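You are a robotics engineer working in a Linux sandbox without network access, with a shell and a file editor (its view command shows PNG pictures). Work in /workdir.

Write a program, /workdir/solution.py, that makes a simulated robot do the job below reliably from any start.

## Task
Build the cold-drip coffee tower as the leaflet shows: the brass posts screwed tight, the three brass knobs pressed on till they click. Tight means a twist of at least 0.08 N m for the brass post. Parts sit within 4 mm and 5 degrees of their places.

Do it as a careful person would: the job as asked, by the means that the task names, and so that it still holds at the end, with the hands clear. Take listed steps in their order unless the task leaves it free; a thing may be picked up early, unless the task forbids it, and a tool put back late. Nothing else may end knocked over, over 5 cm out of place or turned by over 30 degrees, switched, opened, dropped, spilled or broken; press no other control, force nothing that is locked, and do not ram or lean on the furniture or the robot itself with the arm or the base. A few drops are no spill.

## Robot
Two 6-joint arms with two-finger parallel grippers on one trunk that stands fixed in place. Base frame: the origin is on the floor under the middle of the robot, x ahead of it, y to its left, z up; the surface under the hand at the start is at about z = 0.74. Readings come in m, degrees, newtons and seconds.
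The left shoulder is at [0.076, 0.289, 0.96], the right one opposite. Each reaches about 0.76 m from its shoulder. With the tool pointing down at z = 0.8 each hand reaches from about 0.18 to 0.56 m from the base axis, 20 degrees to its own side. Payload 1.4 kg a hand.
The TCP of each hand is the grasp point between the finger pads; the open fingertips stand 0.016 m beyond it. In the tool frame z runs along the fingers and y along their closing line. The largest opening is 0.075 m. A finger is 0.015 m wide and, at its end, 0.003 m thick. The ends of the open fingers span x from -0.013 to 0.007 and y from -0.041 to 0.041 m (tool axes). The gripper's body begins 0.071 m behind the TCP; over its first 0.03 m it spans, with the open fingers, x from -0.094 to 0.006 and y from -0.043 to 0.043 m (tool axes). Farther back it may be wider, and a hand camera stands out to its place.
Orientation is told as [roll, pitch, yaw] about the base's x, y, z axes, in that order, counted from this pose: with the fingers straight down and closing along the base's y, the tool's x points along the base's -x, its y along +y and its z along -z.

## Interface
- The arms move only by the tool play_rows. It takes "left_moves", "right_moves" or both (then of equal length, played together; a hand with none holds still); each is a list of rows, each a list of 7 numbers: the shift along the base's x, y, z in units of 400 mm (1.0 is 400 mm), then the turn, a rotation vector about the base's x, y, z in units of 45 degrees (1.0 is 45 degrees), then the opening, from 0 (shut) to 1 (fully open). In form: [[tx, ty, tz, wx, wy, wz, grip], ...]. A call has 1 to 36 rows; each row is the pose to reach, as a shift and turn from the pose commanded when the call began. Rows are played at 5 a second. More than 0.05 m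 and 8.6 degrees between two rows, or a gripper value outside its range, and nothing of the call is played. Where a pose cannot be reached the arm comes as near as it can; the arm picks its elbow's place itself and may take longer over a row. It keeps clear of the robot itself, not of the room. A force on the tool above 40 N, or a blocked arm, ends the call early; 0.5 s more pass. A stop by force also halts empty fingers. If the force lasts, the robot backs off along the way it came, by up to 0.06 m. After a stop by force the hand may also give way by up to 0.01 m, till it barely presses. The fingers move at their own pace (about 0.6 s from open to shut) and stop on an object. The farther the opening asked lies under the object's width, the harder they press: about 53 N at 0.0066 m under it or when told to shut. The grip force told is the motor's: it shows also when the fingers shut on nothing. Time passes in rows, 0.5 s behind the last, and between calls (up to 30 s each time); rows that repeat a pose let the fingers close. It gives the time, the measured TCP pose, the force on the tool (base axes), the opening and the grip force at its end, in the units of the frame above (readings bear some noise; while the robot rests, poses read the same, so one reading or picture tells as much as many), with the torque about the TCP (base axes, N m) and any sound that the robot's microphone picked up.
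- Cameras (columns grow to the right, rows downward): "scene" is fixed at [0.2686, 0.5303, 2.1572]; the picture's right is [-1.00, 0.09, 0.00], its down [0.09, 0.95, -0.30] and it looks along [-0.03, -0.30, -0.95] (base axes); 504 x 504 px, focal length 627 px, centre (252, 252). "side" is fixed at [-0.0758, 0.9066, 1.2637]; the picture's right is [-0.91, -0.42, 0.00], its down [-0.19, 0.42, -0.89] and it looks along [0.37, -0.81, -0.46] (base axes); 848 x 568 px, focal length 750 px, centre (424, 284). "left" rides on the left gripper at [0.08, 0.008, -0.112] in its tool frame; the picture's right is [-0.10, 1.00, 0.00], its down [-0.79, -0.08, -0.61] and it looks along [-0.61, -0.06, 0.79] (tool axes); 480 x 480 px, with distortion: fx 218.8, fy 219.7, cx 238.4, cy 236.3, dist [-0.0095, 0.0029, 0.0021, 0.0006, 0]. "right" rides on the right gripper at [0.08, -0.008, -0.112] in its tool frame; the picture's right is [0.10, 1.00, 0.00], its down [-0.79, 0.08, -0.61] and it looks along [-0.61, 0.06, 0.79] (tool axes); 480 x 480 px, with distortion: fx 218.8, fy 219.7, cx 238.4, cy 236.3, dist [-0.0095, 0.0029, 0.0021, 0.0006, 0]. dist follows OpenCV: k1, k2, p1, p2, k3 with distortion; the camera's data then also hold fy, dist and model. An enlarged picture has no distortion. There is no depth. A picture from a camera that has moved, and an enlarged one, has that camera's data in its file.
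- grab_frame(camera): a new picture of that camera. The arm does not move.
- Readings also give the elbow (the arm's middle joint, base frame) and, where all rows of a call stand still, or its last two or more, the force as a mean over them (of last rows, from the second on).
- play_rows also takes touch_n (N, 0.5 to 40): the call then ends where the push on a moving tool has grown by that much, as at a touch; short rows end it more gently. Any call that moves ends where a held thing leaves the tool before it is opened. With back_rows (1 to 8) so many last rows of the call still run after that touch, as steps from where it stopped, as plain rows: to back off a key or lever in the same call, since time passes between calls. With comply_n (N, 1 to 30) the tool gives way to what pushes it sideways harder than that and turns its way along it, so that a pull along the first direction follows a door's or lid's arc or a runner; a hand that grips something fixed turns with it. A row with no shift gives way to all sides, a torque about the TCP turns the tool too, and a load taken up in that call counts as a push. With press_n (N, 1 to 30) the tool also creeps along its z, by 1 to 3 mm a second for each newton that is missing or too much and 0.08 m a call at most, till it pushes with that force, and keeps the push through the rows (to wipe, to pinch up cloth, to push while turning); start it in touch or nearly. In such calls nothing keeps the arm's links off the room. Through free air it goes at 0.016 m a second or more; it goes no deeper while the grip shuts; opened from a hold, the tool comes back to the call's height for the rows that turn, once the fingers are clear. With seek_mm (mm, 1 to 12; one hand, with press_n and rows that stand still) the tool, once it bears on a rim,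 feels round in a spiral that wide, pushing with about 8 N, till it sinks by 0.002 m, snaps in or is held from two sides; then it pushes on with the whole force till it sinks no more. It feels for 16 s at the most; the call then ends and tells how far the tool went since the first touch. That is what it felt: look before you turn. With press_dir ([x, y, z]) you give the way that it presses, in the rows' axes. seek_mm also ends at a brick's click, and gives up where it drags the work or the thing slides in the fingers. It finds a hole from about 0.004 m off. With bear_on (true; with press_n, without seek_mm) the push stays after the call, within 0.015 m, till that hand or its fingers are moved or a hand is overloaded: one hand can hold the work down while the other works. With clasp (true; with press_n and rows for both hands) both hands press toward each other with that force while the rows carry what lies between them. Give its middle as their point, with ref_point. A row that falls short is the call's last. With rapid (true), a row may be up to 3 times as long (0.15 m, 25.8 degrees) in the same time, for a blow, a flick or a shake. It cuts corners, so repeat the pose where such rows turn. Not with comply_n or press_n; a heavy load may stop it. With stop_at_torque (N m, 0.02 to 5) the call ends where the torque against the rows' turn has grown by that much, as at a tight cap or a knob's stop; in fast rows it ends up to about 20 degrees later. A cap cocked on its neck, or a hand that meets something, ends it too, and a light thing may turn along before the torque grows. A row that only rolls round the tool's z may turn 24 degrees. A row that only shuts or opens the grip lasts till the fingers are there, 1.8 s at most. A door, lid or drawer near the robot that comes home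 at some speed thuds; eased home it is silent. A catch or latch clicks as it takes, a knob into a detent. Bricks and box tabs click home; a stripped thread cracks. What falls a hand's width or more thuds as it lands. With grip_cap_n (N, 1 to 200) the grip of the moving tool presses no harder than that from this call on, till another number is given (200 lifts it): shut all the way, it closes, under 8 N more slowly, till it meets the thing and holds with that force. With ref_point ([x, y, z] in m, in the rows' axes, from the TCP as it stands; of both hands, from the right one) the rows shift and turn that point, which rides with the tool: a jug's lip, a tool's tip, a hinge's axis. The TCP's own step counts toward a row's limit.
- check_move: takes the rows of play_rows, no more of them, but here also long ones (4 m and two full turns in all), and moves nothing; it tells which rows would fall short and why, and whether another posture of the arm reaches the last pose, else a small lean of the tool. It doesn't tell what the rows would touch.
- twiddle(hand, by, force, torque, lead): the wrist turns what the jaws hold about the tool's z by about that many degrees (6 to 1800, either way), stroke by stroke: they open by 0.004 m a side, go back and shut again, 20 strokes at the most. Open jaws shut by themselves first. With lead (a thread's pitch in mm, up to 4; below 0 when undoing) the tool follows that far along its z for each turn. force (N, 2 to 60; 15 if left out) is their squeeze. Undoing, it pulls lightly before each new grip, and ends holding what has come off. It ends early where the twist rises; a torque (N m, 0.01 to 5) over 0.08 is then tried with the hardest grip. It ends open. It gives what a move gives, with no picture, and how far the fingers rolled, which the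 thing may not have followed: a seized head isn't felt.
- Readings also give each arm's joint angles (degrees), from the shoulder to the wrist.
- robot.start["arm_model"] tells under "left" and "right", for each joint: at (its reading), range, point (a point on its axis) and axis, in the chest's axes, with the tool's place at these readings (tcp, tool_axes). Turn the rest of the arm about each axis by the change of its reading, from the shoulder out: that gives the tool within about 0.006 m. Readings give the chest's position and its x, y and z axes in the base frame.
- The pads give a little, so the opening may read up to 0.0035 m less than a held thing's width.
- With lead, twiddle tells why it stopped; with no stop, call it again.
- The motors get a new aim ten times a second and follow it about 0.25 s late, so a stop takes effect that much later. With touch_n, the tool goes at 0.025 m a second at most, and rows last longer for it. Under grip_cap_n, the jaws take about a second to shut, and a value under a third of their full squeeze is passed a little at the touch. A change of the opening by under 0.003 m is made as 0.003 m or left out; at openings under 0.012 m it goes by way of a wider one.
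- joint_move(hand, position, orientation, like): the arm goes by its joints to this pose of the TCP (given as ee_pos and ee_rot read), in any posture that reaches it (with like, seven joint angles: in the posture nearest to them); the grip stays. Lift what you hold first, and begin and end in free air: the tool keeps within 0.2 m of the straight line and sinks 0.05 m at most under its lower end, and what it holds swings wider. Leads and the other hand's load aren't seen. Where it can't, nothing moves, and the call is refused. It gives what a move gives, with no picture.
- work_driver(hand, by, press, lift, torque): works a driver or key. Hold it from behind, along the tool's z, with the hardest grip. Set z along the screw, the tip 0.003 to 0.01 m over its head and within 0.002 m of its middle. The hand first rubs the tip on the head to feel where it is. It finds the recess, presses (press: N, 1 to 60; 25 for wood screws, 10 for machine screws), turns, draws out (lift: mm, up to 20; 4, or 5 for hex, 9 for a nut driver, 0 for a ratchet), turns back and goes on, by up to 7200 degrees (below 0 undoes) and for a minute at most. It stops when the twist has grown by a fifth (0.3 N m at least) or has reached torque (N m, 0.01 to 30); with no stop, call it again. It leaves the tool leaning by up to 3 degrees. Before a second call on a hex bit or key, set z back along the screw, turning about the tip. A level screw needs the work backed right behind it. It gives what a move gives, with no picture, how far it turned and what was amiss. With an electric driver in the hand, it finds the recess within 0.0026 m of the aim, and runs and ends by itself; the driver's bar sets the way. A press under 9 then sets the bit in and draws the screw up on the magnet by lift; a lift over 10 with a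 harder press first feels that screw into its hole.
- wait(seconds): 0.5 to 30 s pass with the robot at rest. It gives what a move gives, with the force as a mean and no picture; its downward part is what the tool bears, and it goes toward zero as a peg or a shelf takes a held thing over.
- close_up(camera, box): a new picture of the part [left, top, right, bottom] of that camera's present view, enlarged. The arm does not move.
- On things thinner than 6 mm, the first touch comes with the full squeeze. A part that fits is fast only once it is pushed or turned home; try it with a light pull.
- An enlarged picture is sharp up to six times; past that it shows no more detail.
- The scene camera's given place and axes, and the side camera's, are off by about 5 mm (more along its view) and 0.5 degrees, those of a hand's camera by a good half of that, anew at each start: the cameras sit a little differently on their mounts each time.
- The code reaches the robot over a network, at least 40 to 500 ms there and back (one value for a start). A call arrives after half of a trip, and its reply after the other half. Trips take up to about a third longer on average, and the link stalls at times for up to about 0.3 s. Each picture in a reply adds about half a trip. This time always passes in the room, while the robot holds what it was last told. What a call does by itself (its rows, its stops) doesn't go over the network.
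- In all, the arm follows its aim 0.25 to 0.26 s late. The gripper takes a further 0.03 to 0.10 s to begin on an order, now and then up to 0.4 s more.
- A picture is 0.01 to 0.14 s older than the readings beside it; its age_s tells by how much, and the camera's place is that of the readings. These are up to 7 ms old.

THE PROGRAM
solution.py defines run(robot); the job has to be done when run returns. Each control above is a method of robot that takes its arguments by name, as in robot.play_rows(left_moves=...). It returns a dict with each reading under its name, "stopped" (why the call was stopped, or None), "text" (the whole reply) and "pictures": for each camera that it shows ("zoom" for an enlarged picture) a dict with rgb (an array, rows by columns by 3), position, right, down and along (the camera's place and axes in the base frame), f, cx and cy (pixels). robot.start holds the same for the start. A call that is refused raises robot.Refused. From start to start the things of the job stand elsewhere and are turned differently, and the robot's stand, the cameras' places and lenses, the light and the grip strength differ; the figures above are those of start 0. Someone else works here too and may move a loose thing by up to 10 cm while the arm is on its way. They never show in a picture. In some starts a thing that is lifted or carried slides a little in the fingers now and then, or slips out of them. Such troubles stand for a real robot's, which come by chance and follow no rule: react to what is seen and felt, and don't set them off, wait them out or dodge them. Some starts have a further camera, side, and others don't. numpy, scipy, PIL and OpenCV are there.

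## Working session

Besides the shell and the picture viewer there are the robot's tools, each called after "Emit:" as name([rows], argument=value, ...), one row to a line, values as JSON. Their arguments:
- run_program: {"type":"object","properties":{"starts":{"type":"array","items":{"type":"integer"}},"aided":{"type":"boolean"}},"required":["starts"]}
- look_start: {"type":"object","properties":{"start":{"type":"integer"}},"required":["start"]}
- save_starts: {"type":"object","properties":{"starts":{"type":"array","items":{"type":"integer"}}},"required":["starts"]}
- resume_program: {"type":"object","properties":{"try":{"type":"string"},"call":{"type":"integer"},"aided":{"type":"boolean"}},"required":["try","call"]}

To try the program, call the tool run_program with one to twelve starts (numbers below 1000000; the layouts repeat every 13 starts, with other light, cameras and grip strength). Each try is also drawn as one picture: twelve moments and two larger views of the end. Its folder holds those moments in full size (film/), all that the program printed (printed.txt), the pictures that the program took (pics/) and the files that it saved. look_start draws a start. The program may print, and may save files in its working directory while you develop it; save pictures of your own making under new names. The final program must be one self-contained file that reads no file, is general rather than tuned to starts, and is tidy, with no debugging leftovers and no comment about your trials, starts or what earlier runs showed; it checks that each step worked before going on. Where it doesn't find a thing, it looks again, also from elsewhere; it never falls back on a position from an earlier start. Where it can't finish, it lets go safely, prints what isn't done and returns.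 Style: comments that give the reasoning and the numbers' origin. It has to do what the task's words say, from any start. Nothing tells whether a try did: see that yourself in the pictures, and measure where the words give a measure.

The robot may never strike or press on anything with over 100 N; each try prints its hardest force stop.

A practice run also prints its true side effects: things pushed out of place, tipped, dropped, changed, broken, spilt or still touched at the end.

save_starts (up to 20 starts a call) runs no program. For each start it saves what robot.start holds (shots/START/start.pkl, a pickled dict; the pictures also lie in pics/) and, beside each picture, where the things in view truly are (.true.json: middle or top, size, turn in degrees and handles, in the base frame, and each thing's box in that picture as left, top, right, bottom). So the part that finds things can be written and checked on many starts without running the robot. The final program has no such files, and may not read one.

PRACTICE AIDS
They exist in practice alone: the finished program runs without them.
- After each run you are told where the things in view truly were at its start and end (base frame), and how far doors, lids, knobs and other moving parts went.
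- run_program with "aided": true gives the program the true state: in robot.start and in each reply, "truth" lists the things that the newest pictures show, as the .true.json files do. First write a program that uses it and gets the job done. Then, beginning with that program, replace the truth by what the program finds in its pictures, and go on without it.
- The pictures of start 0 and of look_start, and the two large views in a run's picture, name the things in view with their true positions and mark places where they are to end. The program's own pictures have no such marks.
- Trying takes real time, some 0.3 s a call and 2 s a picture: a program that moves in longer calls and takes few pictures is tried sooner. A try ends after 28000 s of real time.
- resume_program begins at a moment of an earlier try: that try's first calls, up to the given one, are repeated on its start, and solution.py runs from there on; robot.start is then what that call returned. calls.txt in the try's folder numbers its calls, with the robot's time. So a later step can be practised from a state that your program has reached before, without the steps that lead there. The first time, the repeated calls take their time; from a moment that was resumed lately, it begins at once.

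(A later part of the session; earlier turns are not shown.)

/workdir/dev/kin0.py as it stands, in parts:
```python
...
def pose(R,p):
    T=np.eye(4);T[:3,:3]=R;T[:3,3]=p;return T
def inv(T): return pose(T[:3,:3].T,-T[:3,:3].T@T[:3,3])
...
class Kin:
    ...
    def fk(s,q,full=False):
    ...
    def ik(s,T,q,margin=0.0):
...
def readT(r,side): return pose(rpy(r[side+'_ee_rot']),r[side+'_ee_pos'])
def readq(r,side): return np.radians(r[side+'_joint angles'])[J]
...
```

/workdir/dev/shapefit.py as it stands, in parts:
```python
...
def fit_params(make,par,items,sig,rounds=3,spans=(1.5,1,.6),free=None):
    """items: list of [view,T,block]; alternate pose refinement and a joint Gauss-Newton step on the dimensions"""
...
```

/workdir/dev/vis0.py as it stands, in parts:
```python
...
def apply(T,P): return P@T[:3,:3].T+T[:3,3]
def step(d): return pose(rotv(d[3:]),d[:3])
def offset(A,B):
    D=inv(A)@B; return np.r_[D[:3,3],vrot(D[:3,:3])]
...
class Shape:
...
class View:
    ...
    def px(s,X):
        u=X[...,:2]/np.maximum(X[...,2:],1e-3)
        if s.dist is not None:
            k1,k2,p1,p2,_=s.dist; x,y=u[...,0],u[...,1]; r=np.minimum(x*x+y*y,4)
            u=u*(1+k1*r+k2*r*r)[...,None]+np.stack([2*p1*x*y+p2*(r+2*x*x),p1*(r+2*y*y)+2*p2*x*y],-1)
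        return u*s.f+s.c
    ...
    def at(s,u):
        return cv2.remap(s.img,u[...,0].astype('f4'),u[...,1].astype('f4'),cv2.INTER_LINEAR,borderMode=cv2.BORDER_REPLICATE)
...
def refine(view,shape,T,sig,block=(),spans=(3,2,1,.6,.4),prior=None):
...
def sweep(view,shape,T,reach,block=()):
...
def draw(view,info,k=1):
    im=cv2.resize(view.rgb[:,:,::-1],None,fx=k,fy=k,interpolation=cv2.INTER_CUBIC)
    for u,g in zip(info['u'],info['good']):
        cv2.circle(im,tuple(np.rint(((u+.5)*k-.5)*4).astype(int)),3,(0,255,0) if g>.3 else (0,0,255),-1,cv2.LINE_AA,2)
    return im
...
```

```bash
cd /workdir/dev; cat > an5.py <<'EOF'
from vis0 import *
from scipy.optimize import least_squares
np.set_printoptions(precision=2,suppress=True,linewidth=220)
O=[o for o in pickle.load(open('poses1.pkl','rb')) if o['q']>0.65]
U=np.array([1e3]*3+[57.3]*3)
def torques(K,q):
    T,Jm,A,P=K.fk(q,True)
    ms=[(1.3,(P[1]+P[2])/2,1),(1.0,(P[2]+P[3])/2,2),(0.45,(P[3]+P[4])/2,3),(0.4,P[5],4),(0.7,apply(T,np.array([-.044,0,-.085])),5)]
    return np.array([sum(A[j]@np.cross(c-P[j],[0,0,-9.81*m]) for m,c,l in ms if l>=j) for j in range(6)])
for st in (4,6,15):
  D=pickle.load(open(f'../runs/005_start{st}/exp1.pkl','rb')); s=D['start']
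  for side in ('left','right'):
    K=Kin(s,side); L=[o for o in O if o['st']==st and o['side']==side]
    v=View(s['pictures'][side]); M=inv(K.T0)@v.told
    for o in L:
        o['qq'],_=K.ik(o['told']@inv(M),readq(o['r'],side)); o['tau']=torques(K,o['qq']); o['dir']=np.sign(o['qc']-o['qq'])
    for mode in ('off','sag','sag+dir','sag+sgn'):
        def res(x,raw=False):
            B=L[0]['B']@step(np.r_[x[0:3],0,0,x[3]]); out=[];rw=[]
            for o in L:
                dq=x[4:10].copy()
                if 'sag' in mode: dq+=x[16:22]*o['tau']
                if 'dir' in mode: dq+=x[22:28]*o['dir']
                if 'sgn' in mode: dq+=x[22:28]*np.tanh(o['tau']/0.03)
                C=K.fk(o['qq']+dq)@M@step(x[10:16])
                e=offset(o['T'],inv(C)@B); rw.append(e)
                Cv=np.linalg.inv(o['H'])+np.diag([.0005**2]*3+[.002**2]*3)
                out.append(np.linalg.solve(np.linalg.cholesky(Cv),e))
            if raw: return np.array(rw)
            return np.r_[np.concatenate(out),x[:2]/.02,x[2]/.001,x[3]/.02,x[4:10]/.05,x[10:13]/.003,x[13:16]/.006,x[16:22]/.03,x[22:28]/.02]
        r=least_squares(res,np.zeros(28),loss='soft_l1',x_scale=0.01); x=r.x
        print(st,side,mode.ljust(8),len(L),'rms',res(x,True).std(0)*U,'B',x[:3]*1e3,'off',x[4:10]*57.3,*(('sag',x[16:22]*57.3) if 'sag' in mode else ()),*(('bl',x[22:28]*57.3) if '+' in mode else ()),*(('M',x[10:16]*U) if 'sgn' in mode else ()))
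print(np.array([o['tau'] for o in L]).mean(0),np.array([o['tau'] for o in L]).std(0))
EOF
time python3 an5.py
```

```text
4 left off      19 rms [1.36 0.77 0.78 0.07 0.16 0.21] B [ -7.24 -21.04  -0.05] off [-0.24  0.52 -0.57 -5.2  -1.17 -0.82]
4 left sag      19 rms [1.03 0.77 0.71 0.13 0.14 0.21] B [ -4.31 -16.71   0.31] off [-0.08 -1.7   1.08 -5.43 -1.17 -0.66] sag [ 0.    0.11 -0.03  0.18  0.42 -0.  ]
4 left sag+dir  19 rms [0.49 0.35 0.68 0.06 0.16 0.13] B [ -8.31 -19.04   0.64] off [ 0.07 -0.36 -0.94 -5.12 -1.18 -0.48] sag [ 0.    0.06  0.11  0.18  0.48 -0.  ] bl [-0.14 -0.01  0.02 -0.   -0.07 -0.03]
4 left sag+sgn  19 rms [1.   0.74 0.73 0.12 0.14 0.21] B [ -4.32 -16.66   0.32] off [-0.07 -1.52  0.92 -4.93 -1.17 -0.66] sag [-0.    0.11 -0.03  0.22  0.17 -0.  ] bl [ 0.   -0.22  0.14 -0.47  0.06 -0.01] M [ 2.48  0.43  3.23 -0.11 -0.25 -0.27]
4 right off      22 rms [1.32 1.16 0.56 0.15 0.19 0.16] B [-2.75  7.5   0.  ] off [ 0.12 -0.06  0.65  1.84  2.68  3.95]
4 right sag      22 rms [1.05 0.86 0.55 0.1  0.19 0.15] B [-2.74  9.92  0.6 ] off [ 0.3  -1.35  0.97  1.74  2.76  4.19] sag [ 0.    0.08  0.03  0.52  0.13 -0.01]
4 right sag+dir  22 rms [0.6  0.62 0.5  0.1  0.19 0.07] B [-1.98  9.48  1.18] off [ 0.31 -1.14  0.19  1.9   2.7   4.2 ] sag [-0.    0.07  0.12  0.51  0.34 -0.  ] bl [-0.14 -0.01  0.02  0.03 -0.04 -0.  ]
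4 right sag+sgn  22 rms [1.06 0.44 0.57 0.07 0.17 0.15] B [-2.94  9.63  0.52] off [ 0.28 -1.09  0.83  1.46  2.78  4.15] sag [ 0.    0.07  0.03  0.41 -0.31 -0.01] bl [ 0.   -0.17  0.13  0.28  0.09 -0.1 ] M [ 1.41  0.66 -0.04 -0.01  0.02  0.01]
6 left off      27 rms [1.37 0.85 0.83 0.14 0.11 0.17] B [-2.65  2.13  0.31] off [ 0.13  0.04  0.38 -1.33  0.53 -2.  ]
6 left sag      27 rms [1.21 0.74 0.74 0.13 0.12 0.17] B [-1.7  -1.    1.11] off [ 0.25 -1.7   0.58 -1.24  0.55 -1.85] sag [-0.    0.1   0.09  0.32  0.49  0.01]
6 left sag+dir  27 rms [0.71 0.45 0.61 0.12 0.13 0.14] B [-1.66  2.28  0.89] off [ 0.29 -0.54 -0.7  -1.08  0.5  -1.83] sag [-0.    0.06  0.15  0.29  0.59  0.01] bl [-0.14 -0.02  0.04  0.03 -0.1  -0.03]
6 left sag+sgn  27 rms [1.17 0.72 0.77 0.13 0.11 0.17] B [-1.65 -1.02  1.09] off [ 0.27 -1.47  0.54 -1.66  0.56 -1.84] sag [0.   0.1  0.08 0.34 0.12 0.01] bl [-0.   -0.21  0.08  0.42  0.09  0.08] M [ 1.59 -1.62 -1.2  -0.18 -0.06 -0.08]
6 right off      29 rms [0.7  1.16 0.81 0.14 0.21 0.17] B [ 1.57 -1.13 -0.07] off [ 0.27  0.06  0.73 -0.31  1.34  2.7 ]
6 right sag      29 rms [0.53 1.03 0.69 0.14 0.19 0.17] B [ 3.2  -0.73  0.28] off [ 0.31 -1.09  0.3  -0.25  1.46  2.72] sag [0.   0.09 0.11 0.51 0.2  0.02]
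6 right sag+dir  29 rms [0.46 0.6  0.55 0.15 0.18 0.11] B [ 2.64 -0.32  0.35] off [ 0.15 -1.   -0.44 -0.1   1.39  2.55] sag [-0.    0.09  0.21  0.46  0.36  0.02] bl [-0.14 -0.06 -0.02 -0.01 -0.06  0.01]
6 right sag+sgn  29 rms [0.46 0.99 0.73 0.13 0.17 0.17] B [ 2.93 -0.85  0.11] off [ 0.34 -0.83  0.38 -0.36  1.49  2.76] sag [-0.    0.08  0.09  0.35 -0.37  0.02] bl [ 0.   -0.13  0.06  0.1   0.09  0.3 ] M [ 2.81  0.5   1.23 -0.01 -0.18 -0.18]
15 left off      10 rms [0.8  1.47 0.98 0.09 0.09 0.15] B [15.24  7.83  0.3 ] off [-0.42  0.42  0.64  3.33 -0.58 -0.79]
15 left sag      10 rms [0.62 1.38 0.92 0.09 0.15 0.16] B [17.44  7.32  0.42] off [-0.39 -0.75  2.59  3.41 -0.61 -0.78] sag [-0.    0.06 -0.32  0.81  0.31 -0.  ]
15 left sag+dir  10 rms [0.3  0.76 0.81 0.12 0.15 0.12] B [15.59  8.88  0.27] off [-0.19 -0.19 -0.19  3.69 -0.63 -0.55] sag [ 0.    0.07  0.07  0.59 -0.71 -0.  ] bl [-0.07 -0.06  0.02  0.03 -0.3   0.03]
15 left sag+sgn  10 rms [0.4  1.42 0.88 0.11 0.16 0.17] B [17.    7.64  0.39] off [-0.32 -0.51  1.23  3.15 -0.58 -0.7 ] sag [-0.    0.05 -0.1   0.68 -0.61 -0.  ] bl [ 0.   -0.08  0.18  0.35  0.37 -0.04] M [-0.16 -3.83 -0.51 -0.18 -0.56 -0.27]
15 right off      29 rms [1.02 0.72 0.87 0.18 0.11 0.16] B [-5.27 -1.13 -0.07] off [-0.36 -0.2   0.51 -1.51 -0.2   0.93]
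15 right sag      29 rms [0.95 0.59 0.77 0.16 0.11 0.16] B [-4.08  0.65  0.34] off [-0.35 -1.44  1.65 -1.75 -0.18  0.94] sag [-0.    0.07 -0.08  0.27  0.29 -0.02]
15 right sag+dir  29 rms [0.76 0.47 0.75 0.14 0.1  0.13] B [-3.98  0.45  0.13] off [-0.37 -1.48  1.81 -1.99 -0.16  0.95] sag [ 0.    0.08 -0.09  0.3  -0.18 -0.02] bl [-0.08 -0.07 -0.04  0.03 -0.07 -0.03]
15 right sag+sgn  29 rms [0.74 0.76 0.78 0.13 0.1  0.16] B [-4.42  0.48  0.34] off [-0.35 -1.14  1.33 -2.01 -0.15  0.94] sag [-0.    0.07 -0.07  0.14  0.21 -0.02] bl [ 0.   -0.17  0.2   0.32  0.   -0.23] M [ 1.76 -1.27  3.62  0.21  0.   -0.04]
[0.   8.69 5.55 0.53 0.01 0.  ] [0.   1.82 0.23 0.24 0.14 0.  ]
real	0m53.105s
user	0m51.927s
sys	0m0.117s
```

```bash
cd /workdir/dev; sed -e "s/for mode in ('off','sag','sag+dir','sag+sgn')/for mode in ('sag+dir fixB','sag+dir freeB')/" -e "s#x\[:2\]/.02,x\[2\]/.001,x\[3\]/.02#x[:3]/(.0007 if 'fix' in mode else .03),x[3]/.007#" -e "s#x\[16:22\]/.03#(x[16:22]-np.radians([0,.08,.08,.35,.35,0]))/np.radians([1,.03,.03,.2,.2,1])#" -e "s/'rms',/'cost',round(r.cost,1),'rms',/" -e "s/if 'sgn' in mode else ()))/if 1 else ()))/" an5.py > an6.py; python3 an6.py
```

```text
4 left sag+dir fixB 19 cost 68.1 rms [0.42 0.49 0.68 0.09 0.16 0.14] B [-16.92  -2.33   0.54] off [ 2.11 -1.31 -0.01 -5.23 -1.18 -0.47] sag [ 0.    0.1   0.08  0.21  0.46 -0.  ] bl [-0.13 -0.01  0.02 -0.01 -0.07 -0.03] M [ 2.57  0.76  3.34 -0.12 -0.16 -0.2 ]
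4 left sag+dir freeB 19 cost 33.7 rms [0.48 0.37 0.67 0.07 0.15 0.13] B [ -6.92 -19.69   3.89] off [-0.07 -0.66 -0.96 -4.81 -1.18 -0.47] sag [ 0.    0.07  0.08  0.22  0.33 -0.  ] bl [-0.14 -0.01  0.02 -0.   -0.07 -0.03] M [ 2.66  2.29  2.48 -0.06 -0.16 -0.2 ]
4 right sag+dir fixB 22 cost 55.2 rms [0.69 0.61 0.5  0.1  0.19 0.07] B [-0.46  9.18  0.44] off [ 0.47 -0.87  0.18  1.87  2.7   4.2 ] sag [ 0.    0.06  0.09  0.55  0.3  -0.  ] bl [-0.14  0.02  0.07  0.06 -0.05 -0.  ] M [ 1.82  0.5   0.54 -0.04 -0.01 -0.02]
4 right sag+dir freeB 22 cost 39.5 rms [0.53 0.6  0.48 0.11 0.19 0.07] B [-1.7  10.47  5.18] off [ 0.37 -1.45  0.16  2.35  2.69  4.18] sag [ 0.    0.08  0.08  0.44  0.24 -0.  ] bl [-0.14 -0.04 -0.05 -0.04 -0.04 -0.01] M [ 1.96  2.07 -0.94 -0.03 -0.01 -0.03]
6 left sag+dir fixB 27 cost 59.5 rms [0.7  0.47 0.62 0.12 0.12 0.14] B [-0.06  1.31  0.98] off [ 0.47 -0.87 -0.07 -1.15  0.5  -1.81] sag [0.   0.07 0.08 0.34 0.5  0.  ] bl [-0.13 -0.02  0.04  0.03 -0.1  -0.03] M [ 1.63 -1.15 -1.76 -0.21 -0.02 -0.04]
6 left sag+dir freeB 27 cost 55.4 rms [0.7  0.44 0.62 0.12 0.12 0.14] B [-1.76  1.43  4.33] off [ 0.29 -0.9  -0.36 -0.85  0.51 -1.83] sag [0.   0.07 0.08 0.29 0.34 0.  ] bl [-0.13 -0.02  0.05  0.03 -0.09 -0.03] M [ 1.79  0.33 -2.71 -0.15 -0.03 -0.05]
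6 right sag+dir fixB 29 cost 68.0 rms [0.46 0.64 0.56 0.15 0.17 0.11] B [ 2.14 -0.09  0.21] off [ 0.12 -0.83  0.09 -0.12  1.38  2.56] sag [-0.    0.08  0.09  0.54  0.3   0.01] bl [-0.14 -0.05 -0.02  0.   -0.06  0.01] M [ 3.06 -0.17  1.85 -0.08 -0.14 -0.16]
6 right sag+dir freeB 29 cost 64.9 rms [0.46 0.59 0.55 0.15 0.17 0.11] B [ 2.78 -0.53  1.78] off [ 0.17 -1.02  0.1   0.04  1.38  2.55] sag [0.   0.09 0.09 0.51 0.28 0.01] bl [-0.14 -0.05 -0.04 -0.02 -0.06  0.01] M [ 3.04  0.43  1.23 -0.08 -0.13 -0.15]
15 left sag+dir fixB 10 cost 41.4 rms [0.32 1.27 0.8  0.11 0.13 0.13] B [ 8.42 -0.09 -0.01] off [-1.48  0.92 -1.18  3.77 -0.6  -0.89] sag [-0.    0.03  0.08  0.51  0.21 -0.  ] bl [-0.1  -0.05  0.05  0.01 -0.15  0.01] M [-0.16 -3.49 -1.32 -0.09 -0.63 -0.27]
15 left sag+dir freeB 10 cost 23.7 rms [0.36 0.9  0.75 0.11 0.14 0.12] B [17.71 10.27  3.35] off [ 0.01 -0.77 -0.04  3.94 -0.6  -0.65] sag [-0.    0.09  0.08  0.46  0.25 -0.  ] bl [-0.11 -0.05  0.03  0.01 -0.17  0.03] M [ 0.05 -2.73 -1.98 -0.14 -0.56 -0.29]
15 right sag+dir fixB 29 cost 74.1 rms [0.77 0.46 0.79 0.15 0.11 0.14] B [-0.67 -0.74 -0.1 ] off [ 0.04 -1.75  1.1  -1.88 -0.18  0.97] sag [-0.    0.09  0.07  0.2   0.22 -0.01] bl [-0.08 -0.05 -0.04  0.02 -0.06 -0.02] M [ 1.96 -1.54  3.6   0.18  0.01 -0.03]
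15 right sag+dir freeB 29 cost 71.8 rms [0.76 0.48 0.78 0.15 0.1  0.14] B [-4.8   0.89 -1.59] off [-0.5  -1.51  1.01 -2.01 -0.17  0.97] sag [ 0.    0.09  0.07  0.26  0.23 -0.01] bl [-0.09 -0.06 -0.04  0.03 -0.06 -0.02] M [ 1.96 -2.11  4.24  0.18  0.01 -0.03]
[0.   8.69 5.55 0.53 0.01 0.  ] [0.   1.82 0.23 0.24 0.14 0.  ]
```

```bash
cd /workdir/dev; cat > an7.py <<'EOF'
from vis0 import *
from scipy.optimize import least_squares
np.set_printoptions(precision=2,suppress=True,linewidth=250)
O=[o for o in pickle.load(open('poses1.pkl','rb')) if o['q']>0.65]
U=np.array([1e3]*3+[57.3]*3)
def torques(K,q):
    T,Jm,A,P=K.fk(q,True)
    ms=[(1.3,(P[1]+P[2])/2,1),(1.0,(P[2]+P[3])/2,2),(0.45,(P[3]+P[4])/2,3),(0.4,P[5],4),(0.7,apply(T,np.array([-.044,0,-.085])),5)]
    return np.array([sum(A[j]@np.cross(c-P[j],[0,0,-9.81*m]) for m,c,l in ms if l>=j) for j in range(6)])
for st in (4,6,15):
  D=pickle.load(open(f'../runs/005_start{st}/exp1.pkl','rb')); s=D['start']
  for side in ('left','right'):
    K=Kin(s,side); L=[o for o in O if o['st']==st and o['side']==side]
    v=View(s['pictures'][side]); M=inv(K.T0)@v.told
    for o in L:
        o['qq'],_=K.ik(o['told']@inv(M),readq(o['r'],side)); o['tau']=torques(K,o['qq']); o['dir']=np.sign(o['qc']-o['qq'])
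    for mode in ('rot-about-tcp','tool-shift','base-shift'):
        def res(x,raw=False):
            B=L[0]['B']@step(np.r_[x[0:3],0,0,x[3]]); out=[];rw=[]
            for o in L:
                dq=x[4:10]+x[16:22]*o['tau']+x[22:28]*o['dir']
                C=K.fk(o['qq']+dq)
                if mode=='rot-about-tcp': C[:3,:3]=K.fk(o['qq']+dq+np.r_[0,0,0,x[28:31]])[:3,:3]
                if mode=='tool-shift': C=C@step(np.r_[x[28:31],0,0,0])
                if mode=='base-shift': C[:3,3]+=x[28:31]
                C=C@M@step(x[10:16])
                e=offset(o['T'],inv(C)@B); rw.append(e)
                Cv=np.linalg.inv(o['H'])+np.diag([.0005**2]*3+[.002**2]*3)
                out.append(np.linalg.solve(np.linalg.cholesky(Cv),e))
            if raw: return np.array(rw)
            return np.r_[np.concatenate(out),x[:3]/.0004,x[3]/.005,x[4:7]/.02,x[7:10]/.05,x[10:13]/.003,x[13:16]/.006,(x[16:22]-np.radians([0,.08,.08,.35,.35,0]))/np.radians([1,.03,.03,.2,.2,1]),x[22:28]/.02,x[28:]/.05]
        r=least_squares(lambda x:(lambda e:np.r_[e[:-31]/(1+e[:-31]**2/9)**.25,e[-31:]])(res(x)),np.zeros(31),x_scale=0.01); x=r.x
        print(st,side,mode.ljust(14),round(r.cost,1),'rms',res(x,True).std(0)*U,'off',x[4:10]*57.3,'extra',x[28:]*(57.3 if 'rot' in mode else 1e3),'M',x[10:16]*U)
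EOF
python3 an7.py
```

```text
4 left rot-about-tcp  117.2 rms [0.86 1.12 1.41 0.13 0.17 0.16] off [ 0.75 -1.35  0.33 -2.1  -2.32 -0.6 ] extra [-3.45  1.23  0.2 ] M [ 3.18  4.44  0.71 -0.08 -0.22 -0.24]
4 left tool-shift     176.2 rms [0.86 1.21 1.08 0.26 0.31 0.17] off [ 1.05 -4.91  3.05 -5.36 -1.18 -0.4 ] extra [-1.42  2.39  3.3 ] M [ 0.01 -0.    0.01 -0.33 -0.2  -0.15]
4 left base-shift     41.8 rms [0.45 0.37 0.66 0.07 0.15 0.13] off [-0.06 -0.65 -0.92 -4.84 -1.19 -0.45] extra [-20.39   3.86  -3.78] M [ 2.65  2.39  2.42 -0.06 -0.16 -0.21]
4 right rot-about-tcp  107.5 rms [1.4  0.63 0.76 0.11 0.2  0.09] off [-0.14 -0.41 -0.49  0.93  2.3   2.79] extra [1.21 0.5  1.29] M [ 2.5  -0.66  2.44 -0.    0.07  0.02]
4 right tool-shift     121.3 rms [1.45 0.58 0.69 0.15 0.21 0.09] off [-0.    0.91 -1.52  2.17  2.74  4.06] extra [-1.34  2.11  1.09] M [ 0.01  0.    0.01  0.09 -0.03  0.05]
4 right base-shift     49.9 rms [0.53 0.58 0.49 0.11 0.19 0.07] off [ 0.35 -1.33  0.11  2.34  2.68  4.16] extra [ 9.95  3.32 -4.97] M [ 2.08  2.13 -1.06 -0.04 -0.03 -0.02]
6 left rot-about-tcp  59.2 rms [0.66 0.25 0.59 0.1  0.13 0.14] off [ 0.05 -0.45  0.01 -0.89 -0.86 -1.72] extra [-0.47  1.47 -0.25] M [ 2.39 -0.47 -2.45 -0.21 -0.12 -0.14]
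6 left tool-shift     77.3 rms [0.7  0.48 0.61 0.13 0.12 0.14] off [ 0.46 -1.05  0.11 -1.18  0.48 -1.76] extra [ 2.07  1.84 -0.25] M [ 0.01 -0.01 -0.01 -0.24 -0.03  0.01]
6 left base-shift     70.1 rms [0.7  0.42 0.61 0.12 0.12 0.14] off [ 0.29 -0.85 -0.4  -0.83  0.49 -1.83] extra [-2.29  0.02 -4.29] M [ 1.72  0.33 -2.75 -0.15 -0.02 -0.05]
6 right rot-about-tcp  81.4 rms [0.43 0.74 0.61 0.15 0.16 0.11] off [-0.14 -0.39 -0.19 -0.05  0.61  2.3 ] extra [-0.04  0.89  0.1 ] M [ 2.84  0.02  1.91 -0.06 -0.04 -0.1 ]
6 right tool-shift     89.8 rms [0.49 0.74 0.61 0.15 0.17 0.11] off [ 0.15 -0.54 -0.2  -0.07  1.39  2.48] extra [-0.77  3.4   1.98] M [ 0.01 -0.    0.01 -0.07 -0.2  -0.11]
6 right base-shift     81.9 rms [0.46 0.6  0.57 0.15 0.18 0.11] off [ 0.17 -0.98  0.07  0.03  1.39  2.56] extra [ 2.38  1.47 -1.71] M [ 3.05  0.4   1.14 -0.09 -0.13 -0.17]
15 left rot-about-tcp  66.8 rms [0.64 1.78 0.92 0.19 0.19 0.13] off [-2.1   0.89 -1.75  2.5  -1.57 -0.6 ] extra [ 1.63  1.03 -1.06] M [ 0.44 -5.73  0.24 -0.08 -0.69 -0.53]
15 left tool-shift     79.3 rms [0.38 1.99 1.13 0.2  0.21 0.15] off [-1.84  2.59 -2.97  3.9  -0.58 -1.69] extra [ 3.51 -0.88  0.84] M [-0.   -0.01 -0.01  0.08 -0.64 -0.47]
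15 left base-shift     30.7 rms [0.37 0.83 0.72 0.11 0.15 0.12] off [ 0.06 -0.78 -0.02  3.95 -0.62 -0.71] extra [20.85  2.94 -3.17] M [-0.21 -3.07 -1.8  -0.15 -0.49 -0.36]
15 right rot-about-tcp  82.4 rms [0.73 0.39 0.73 0.13 0.1  0.13] off [-0.33 -1.54  1.02 -1.68 -1.31  0.92] extra [-0.19  1.25 -0.13] M [ 1.29 -1.11  3.16  0.15  0.14  0.08]
15 right tool-shift     96.6 rms [0.76 0.44 0.77 0.16 0.1  0.14] off [ 0.01 -1.79  1.13 -1.83 -0.2   0.92] extra [-0.71  2.26  3.85] M [ 0.01 -0.01  0.01  0.15 -0.03 -0.  ]
15 right base-shift     91.9 rms [0.73 0.49 0.75 0.15 0.09 0.13] off [-0.5  -1.39  0.92 -1.95 -0.18  0.97] extra [-4.13  2.51  1.31] M [ 1.96 -1.94  4.1   0.17  0.02 -0.04]
```

```bash
cd /workdir
cd dev; cat > an8.py <<'EOF'
from vis0 import *
tiles=[]
for side in ('left','right'):
    acc={-1:0,1:0}
    for st in (4,8,3):
        s=pickle.load(open(f'../shots/{st}/start.pkl','rb')); v=View(s['pictures'][side]); M=inv(Kin(s,side).T0)@v.told
        if st!=4: continue
        for sg in (-1,1):
            x,z=np.meshgrid(np.arange(-70,20,0.25),np.arange(25,-85,-0.25))
            X=np.stack([x,0*x+sg*37.5,z],-1)/1000
            im=np.clip(255*(v.at(v.px(apply(inv(M),X)))/255)**0.55,0,255).astype('u1')[:,:,::-1].copy()
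            for g in range(-70,20,10): cv2.line(im,((g+70)*4,0),((g+70)*4,440),(0,255,0) if g else (0,0,255),1)
            for g in range(-80,25,10): cv2.line(im,(0,(25-g)*4),(360,(25-g)*4),(0,255,0) if g else (0,0,255),1)
            tiles.append(im)
a=np.hstack(tiles)
s=pickle.load(open(f'../shots/4/start.pkl','rb'))
b=np.hstack([cv2.resize((255*(s['pictures'][k]['rgb'][170:410,60:420,::-1]/255)**.55).astype('u1'),None,fx=2,fy=2,interpolation=cv2.INTER_CUBIC) for k in('left','right')])
cv2.imwrite('../pics/a.png',np.vstack([a,b]))
EOF
python3 an8.py
```

```text
(no output)
```

View /workdir/pics/a.png

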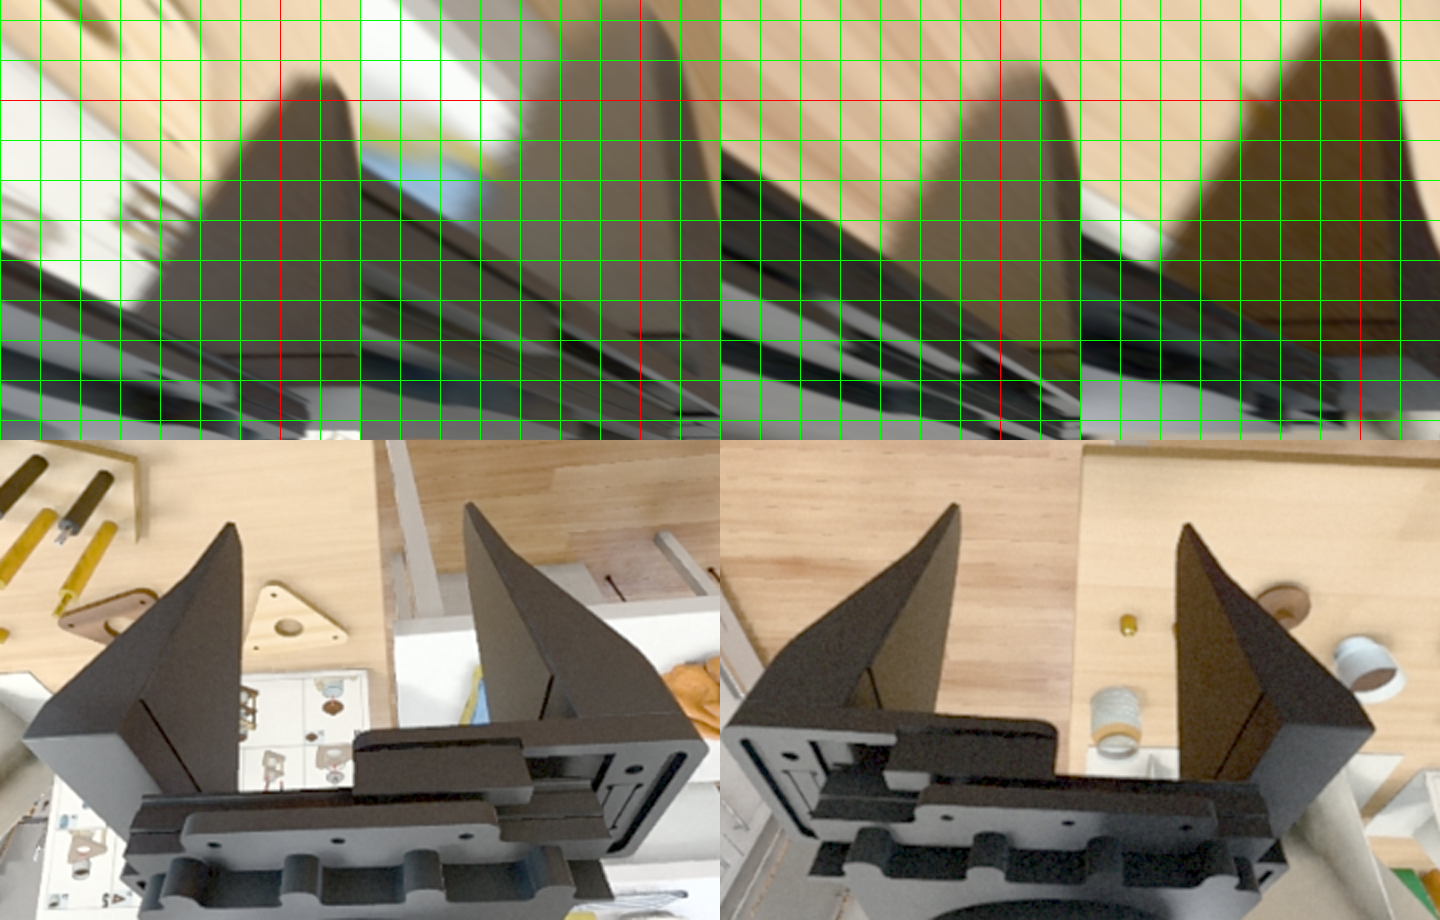

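Emit:
save_starts(starts=[13,14,15,16,17,18,19,20,21,22,23,24,25])

```text
shots/13: start.pkl, pics/000_scene.true.json, pics/000_right.true.json, pics/000_left.true.json, pics/000_side.true.json
shots/14: start.pkl, pics/000_scene.true.json, pics/000_right.true.json, pics/000_left.true.json, pics/000_side.true.json
shots/15: start.pkl, pics/000_scene.true.json, pics/000_right.true.json, pics/000_left.true.json, pics/000_side.true.json
shots/16: start.pkl, pics/000_scene.true.json, pics/000_right.true.json, pics/000_left.true.json, pics/000_side.true.json
shots/17: start.pkl, pics/000_scene.true.json, pics/000_right.true.json, pics/000_left.true.json, pics/000_side.true.json
shots/18: start.pkl, pics/000_scene.true.json, pics/000_right.true.json, pics/000_left.true.json, pics/000_side.true.json
shots/19: start.pkl, pics/000_scene.true.json, pics/000_right.true.json, pics/000_left.true.json, pics/000_side.true.json
shots/20: start.pkl, pics/000_scene.true.json, pics/000_right.true.json, pics/000_left.true.json, pics/000_side.true.json
shots/21: start.pkl, pics/000_scene.true.json, pics/000_right.true.json, pics/000_left.true.json, pics/000_side.true.json
shots/22: start.pkl, pics/000_scene.true.json, pics/000_right.true.json, pics/000_left.true.json, pics/000_side.true.json
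shots/23: start.pkl, pics/000_scene.true.json, pics/000_right.true.json, pics/000_left.true.json, pics/000_side.true.json
shots/24: start.pkl, pics/000_scene.true.json, pics/000_right.true.json, pics/000_left.true.json, pics/000_side.true.json
shots/25: start.pkl, pics/000_scene.true.json, pics/000_right.true.json, pics/000_left.true.json, pics/000_side.true.json
```

```bash
cd /workdir/dev; cat > an9.py <<'EOF'
from shapefit import *
import os
ZS=np.array([.013,.005,-.008,-.02,-.032])
def mk(**p):
    s=Shape()
    for sg in(-1,1):
        far=np.array([[p[f'x{i}'],sg*.0375,z] for i,z in enumerate(ZS)])
        near=np.array([[.005,sg*(.0375+p[f't{i}']),z] for i,z in enumerate(ZS)])
        for L in(far,near):
            for A,B in zip(L,L[1:]):
                t=np.linspace(.1,.9,5)[:,None]; s.rims.append((A+(B-A)*t,np.tile((B-A)/np.linalg.norm(B-A),(5,1)),1))
        s.rims.append((np.array([[p['xt'],sg*(.0375+y),.016] for y in(.0008,.0015,.0022)]),np.tile([0,1.,0],(3,1)),3))
    return s
par=dict(x0=-.007,x1=-.012,x2=-.019,x3=-.026,x4=-.033,t0=.003,t1=.005,t2=.008,t3=.013,t4=.019,xt=.002)
items=[]
for st in range(26):
    if not os.path.exists(f'../shots/{st}'): continue
    s=pickle.load(open(f'../shots/{st}/start.pkl','rb'))
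    for side in('left','right'):
        v=View(s['pictures'][side]); T0=inv(v.told)@Kin(s,side).T0
        items.append([v,T0,(),T0,st,side])
sig=[.004]*3+[.0001]*3
for rd in range(8):
    S=mk(**par)
    for it in items:
        T=it[1]
        if rd<3: T,_=sweep(it[0],S,it[3],0.008); T=pose(it[3][:3,:3],T[:3,3])
        it[1],H,q,info=refine(it[0],S,T,sig,spans=(3,2,1,.6),prior=it[3])
    d=np.array([offset(it[3],it[1])[:3] for it in items]); m=np.median(d,0)
    print('mean',d.mean(0)*1e3,'sd',d.std(0)*1e3)
    par=fit_params(mk,par,items,[.001]*3+[.0001]*3,rounds=1,spans=(2,1))
    # move the gauge so that the mean mount error is nil
    print({k:round(float(x)*1e3,1) for k,x in par.items()}) if rd==7 else 0
ims=[]
for it in items[:8]:
    T,H,q,info=refine(it[0],mk(**par),it[1],sig,spans=(1,.6),prior=it[3]); ims.append(draw(it[0],info,3)[570:900,360:1080])
print(np.sqrt(np.diag(np.linalg.inv(H+np.diag(1/np.array(sig)**2))))*1e3)
cv2.imwrite('../pics/a.png',np.vstack([np.hstack(ims[i:i+2]) for i in(0,2,4)]))
EOF
python3 an9.py | cut -c1-250
```

```text
mean [-1.29  0.45  2.24] sd [2.4  2.06 2.34]
{'x0': -4.75, 'x1': -11.91, 'x2': -21.37, 'x3': -28.64, 'x4': -36.34, 't0': 3.89, 't1': 5.54, 't2': 7.56, 't3': 11.85, 't4': 17.01, 'xt': 2.84} q 0.523 sd [0.34 0.25 0.24 0.24 0.29 0.14 0.12 0.13 0.17 0.18 0.15]
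mean [-0.51  0.41  1.97] sd [2.5  2.08 2.76]
{'x0': -4.88, 'x1': -12.69, 'x2': -22.33, 'x3': -29.58, 'x4': -37.35, 't0': 3.5, 't1': 5.08, 't2': 7.11, 't3': 11.21, 't4': 16.48, 'xt': 4.17} q 0.683 sd [0.39 0.29 0.25 0.25 0.31 0.13 0.11 0.12 0.15 0.16 0.14]
mean [0.06 0.41 1.82] sd [2.48 2.07 2.84]
{'x0': -5.43, 'x1': -13.29, 'x2': -22.87, 'x3': -30.19, 'x4': -37.92, 't0': 3.11, 't1': 4.71, 't2': 6.72, 't3': 10.7, 't4': 15.98, 'xt': 3.89} q 0.816 sd [0.41 0.3  0.25 0.25 0.31 0.13 0.11 0.12 0.15 0.16 0.14]
mean [0.53 0.41 1.57] sd [2.47 2.07 2.83]
{'x0': -6.04, 'x1': -13.84, 'x2': -23.39, 'x3': -30.71, 'x4': -38.44, 't0': 2.81, 't1': 4.42, 't2': 6.44, 't3': 10.33, 't4': 15.64, 'xt': 3.63} q 0.822 sd [0.41 0.29 0.25 0.25 0.31 0.13 0.11 0.12 0.15 0.16 0.14]
mean [0.92 0.41 1.35] sd [2.46 2.06 2.83]
{'x0': -6.59, 'x1': -14.32, 'x2': -23.81, 'x3': -31.16, 'x4': -38.87, 't0': 2.55, 't1': 4.18, 't2': 6.21, 't3': 10.02, 't4': 15.35, 'xt': 3.42} q 0.824 sd [0.41 0.29 0.25 0.25 0.31 0.13 0.11 0.11 0.15 0.16 0.14]
mean [1.24 0.41 1.16] sd [2.45 2.05 2.83]
{'x0': -6.99, 'x1': -14.74, 'x2': -24.16, 'x3': -31.54, 'x4': -39.25, 't0': 2.34, 't1': 3.99, 't2': 6.02, 't3': 9.77, 't4': 15.12, 'xt': 3.26} q 0.826 sd [0.4  0.29 0.25 0.25 0.31 0.13 0.11 0.11 0.15 0.17 0.14]
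mean [1.5  0.41 0.99] sd [2.45 2.05 2.82]
{'x0': -7.36, 'x1': -15.11, 'x2': -24.46, 'x3': -31.85, 'x4': -39.55, 't0': 2.18, 't1': 3.84, 't2': 5.86, 't3': 9.58, 't4': 14.94, 'xt': 3.14} q 0.827 sd [0.4  0.29 0.25 0.25 0.31 0.13 0.11 0.11 0.15 0.17 0.14]
mean [1.72 0.41 0.84] sd [2.44 2.04 2.82]
{'x0': -7.66, 'x1': -15.45, 'x2': -24.72, 'x3': -32.13, 'x4': -39.83, 't0': 2.04, 't1': 3.72, 't2': 5.74, 't3': 9.43, 't4': 14.79, 'xt': 3.04} q 0.828 sd [0.4  0.29 0.25 0.25 0.31 0.13 0.11 0.11 0.15 0.17 0.14]
{'x0': -7.7, 'x1': -15.4, 'x2': -24.7, 'x3': -32.1, 'x4': -39.8, 't0': 2.0, 't1': 3.7, 't2': 5.7, 't3': 9.4, 't4': 14.8, 'xt': 3.0}
[0.2  0.1  0.47 0.1  0.1  0.1 ]
```

View /workdir/pics/a.png

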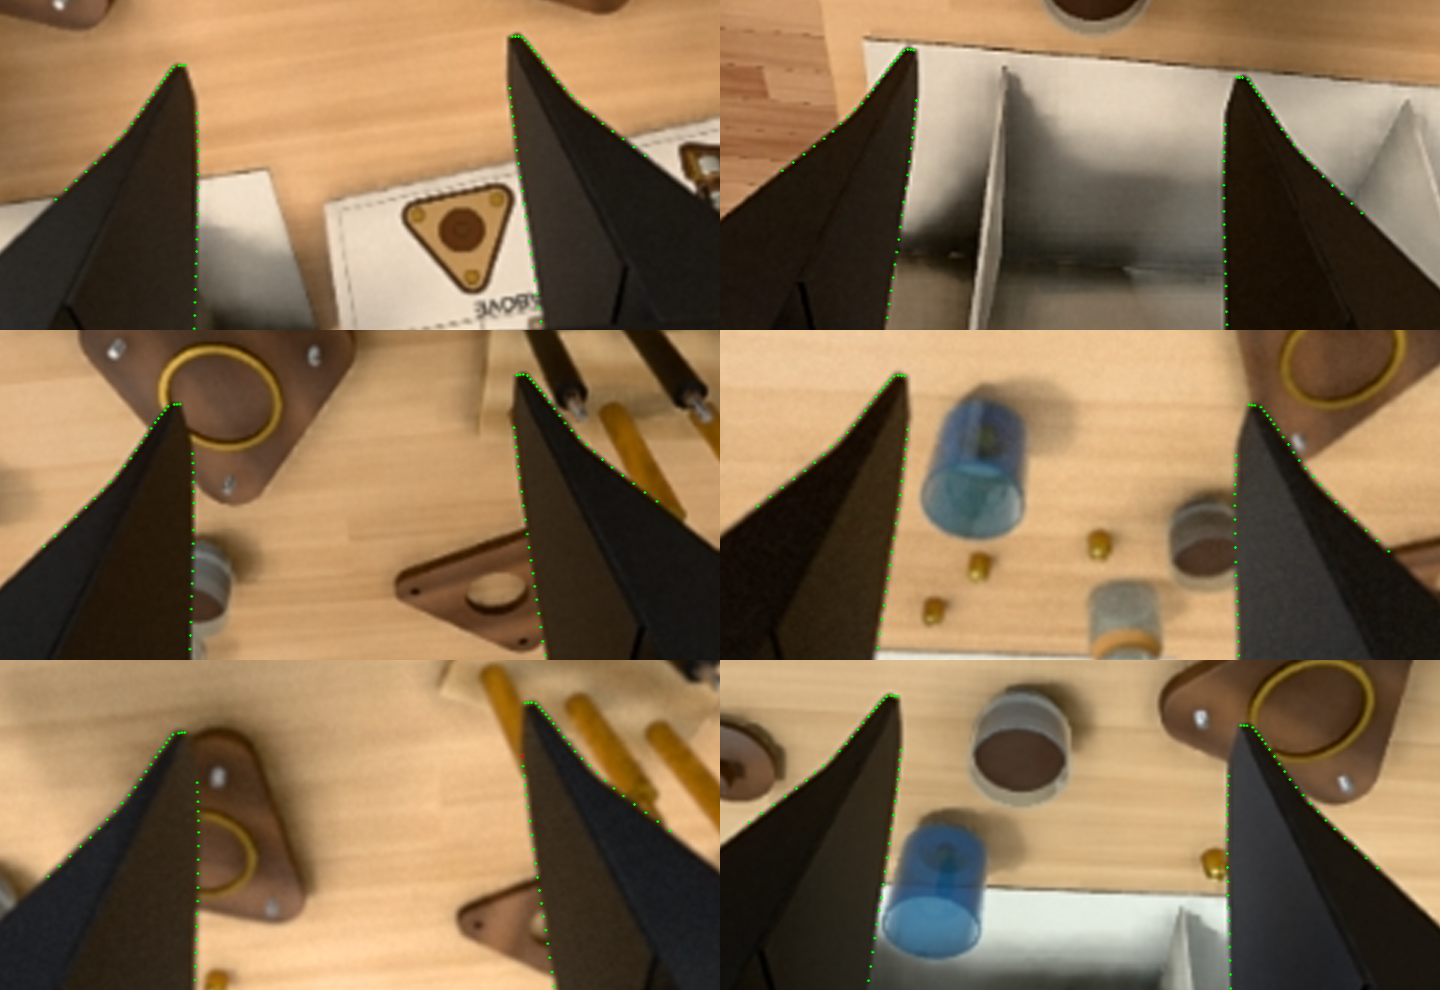

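```bash
cd /workdir/dev; cat > an10.py <<'EOF'
from vis0 import *
np.set_printoptions(precision=2,suppress=True,linewidth=250)
for st in (4,6,15):
  D=pickle.load(open(f'../runs/005_start{st}/exp1.pkl','rb')); s=D['start']
  for side in ('left','right'):
    K=Kin(s,side); A=[];B=[]
    for l in D['log']:
        if l['side']!=side: continue
        r=l['r']; q=readq(r,side); T,Jm,_,_=K.fk(q,True)
        A.append(l['qc']-q); B.append(-Jm.T@np.r_[r[side+'_mean force'],r[side+'_moment']])
    A=np.array(A);B=np.array(B)
    k=np.array([np.polyfit(A[:,j],B[:,j],1) for j in range(6)])
    print(st,side,'kp',k[:,0],'bias',k[:,1],'res',(B-A*k[:,0]-k[:,1]).std(0))
EOF
python3 an10.py
```

```text
4 left kp [ 63.46 -28.26  89.23 -42.9    2.34  10.76] bias [ 0.01 -0.27 -0.2  -0.36  0.01 -0.02] res [0.2  0.62 0.8  0.99 0.08 0.14]
4 right kp [  28.64  -43.95  119.59 -103.78   -1.52    9.98] bias [ 0.1  -0.16 -0.   -0.25 -0.04  0.04] res [0.18 0.24 0.56 0.53 0.08 0.12]
6 left kp [  47.88  -38.86  116.91 -109.17    3.69   14.38] bias [-0.02 -0.27 -0.13 -0.33  0.   -0.04] res [0.25 0.39 0.59 0.83 0.08 0.16]
6 right kp [  25.87  -45.7   115.93 -120.09   -0.68    9.18] bias [ 0.05 -0.22 -0.18 -0.27 -0.    0.04] res [0.17 0.21 0.52 0.58 0.09 0.12]
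15 left kp [ 33.33 -34.31 108.73 -76.5    5.88  13.01] bias [-0.04 -0.28 -0.32 -0.47 -0.   -0.03] res [0.2  0.42 0.68 0.8  0.08 0.15]
15 right kp [  35.79  -37.13  114.95 -103.49    6.2    10.26] bias [ 0.03 -0.15 -0.12 -0.34  0.01  0.  ] res [0.15 0.37 0.52 0.61 0.07 0.12]
```

```bash
cd /workdir/dev; cat > an10.py <<'EOF'
from vis0 import *
np.set_printoptions(precision=2,suppress=True,linewidth=250)
rows=[]
for st in (4,6,15):
  D=pickle.load(open(f'../runs/005_start{st}/exp1.pkl','rb')); s=D['start']
  for side in ('left','right'):
    K=Kin(s,side)
    for l in D['log']:
        if l['side']!=side: continue
        r=l['r']; q,_=K.ik(readT(r,side),readq(r,side)); T,Jm,_,_=K.fk(q,True)
        rows.append((l['qc']-q,Jm,np.r_[r[side+'_mean force'],r[side+'_moment']],l['qc']-readq(r,side)))
for name in ('full','pinv3','first3','w.1','w.3'):
  for part,sl in (('F',slice(0,3)),('M',slice(3,6))):
    A=[];B=[]
    for d,Jm,W,d2 in rows:
        if name=='full': G=np.linalg.inv(Jm.T)
        elif name=='pinv3': G=np.vstack([np.linalg.pinv(Jm[:3].T),np.linalg.pinv(Jm[3:].T)])
        elif name=='first3': G=np.zeros((6,6));G[:3,:3]=np.linalg.inv(Jm[:3,:3].T);G[3:,3:]=np.linalg.inv(Jm[3:,3:].T)
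        else:
            w=float(name[1:]);G=np.linalg.inv(Jm@Jm.T+np.diag([1e-4]*3+[w*w]*3))@Jm
        A.append(-(G*(d+d2)/2)[sl]);B.append(W[sl])
    A=np.vstack(A);B=np.concatenate(B);k=np.linalg.lstsq(A,B,rcond=None)[0]
    print(name,part,k,'res',(B-A@k).std().round(3),'of',B.std().round(3))
EOF
python3 an10.py
```

```text
full F [40.43 44.92 20.25 -3.41 -6.92  4.2 ] res 1.228 of 2.85
full M [ 0.16  0.84 -0.74  2.38  3.53  3.59] res 0.026 of 0.042
pinv3 F [ 55.43  26.03 204.73  23.09  16.11 148.78] res 1.389 of 2.85
pinv3 M [-1.01  2.3   3.4  13.73  5.38  7.8 ] res 0.025 of 0.042
first3 F [41.08 -3.84 75.43  0.    0.    0.  ] res 1.728 of 2.85
first3 M [ 0.    0.   -0.    3.8   4.86  3.71] res 0.025 of 0.042
w.1 F [40.89 49.46 23.12  3.7  -4.95  4.18] res 1.111 of 2.85
w.1 M [ 0.22  0.91 -0.81  2.82  3.6   3.68] res 0.026 of 0.042
w.3 F [42.11 57.16 42.25 20.7  -1.25  3.14] res 1.076 of 2.85
w.3 M [ 0.38  1.18 -0.99  4.42  4.14  4.26] res 0.025 of 0.042
```

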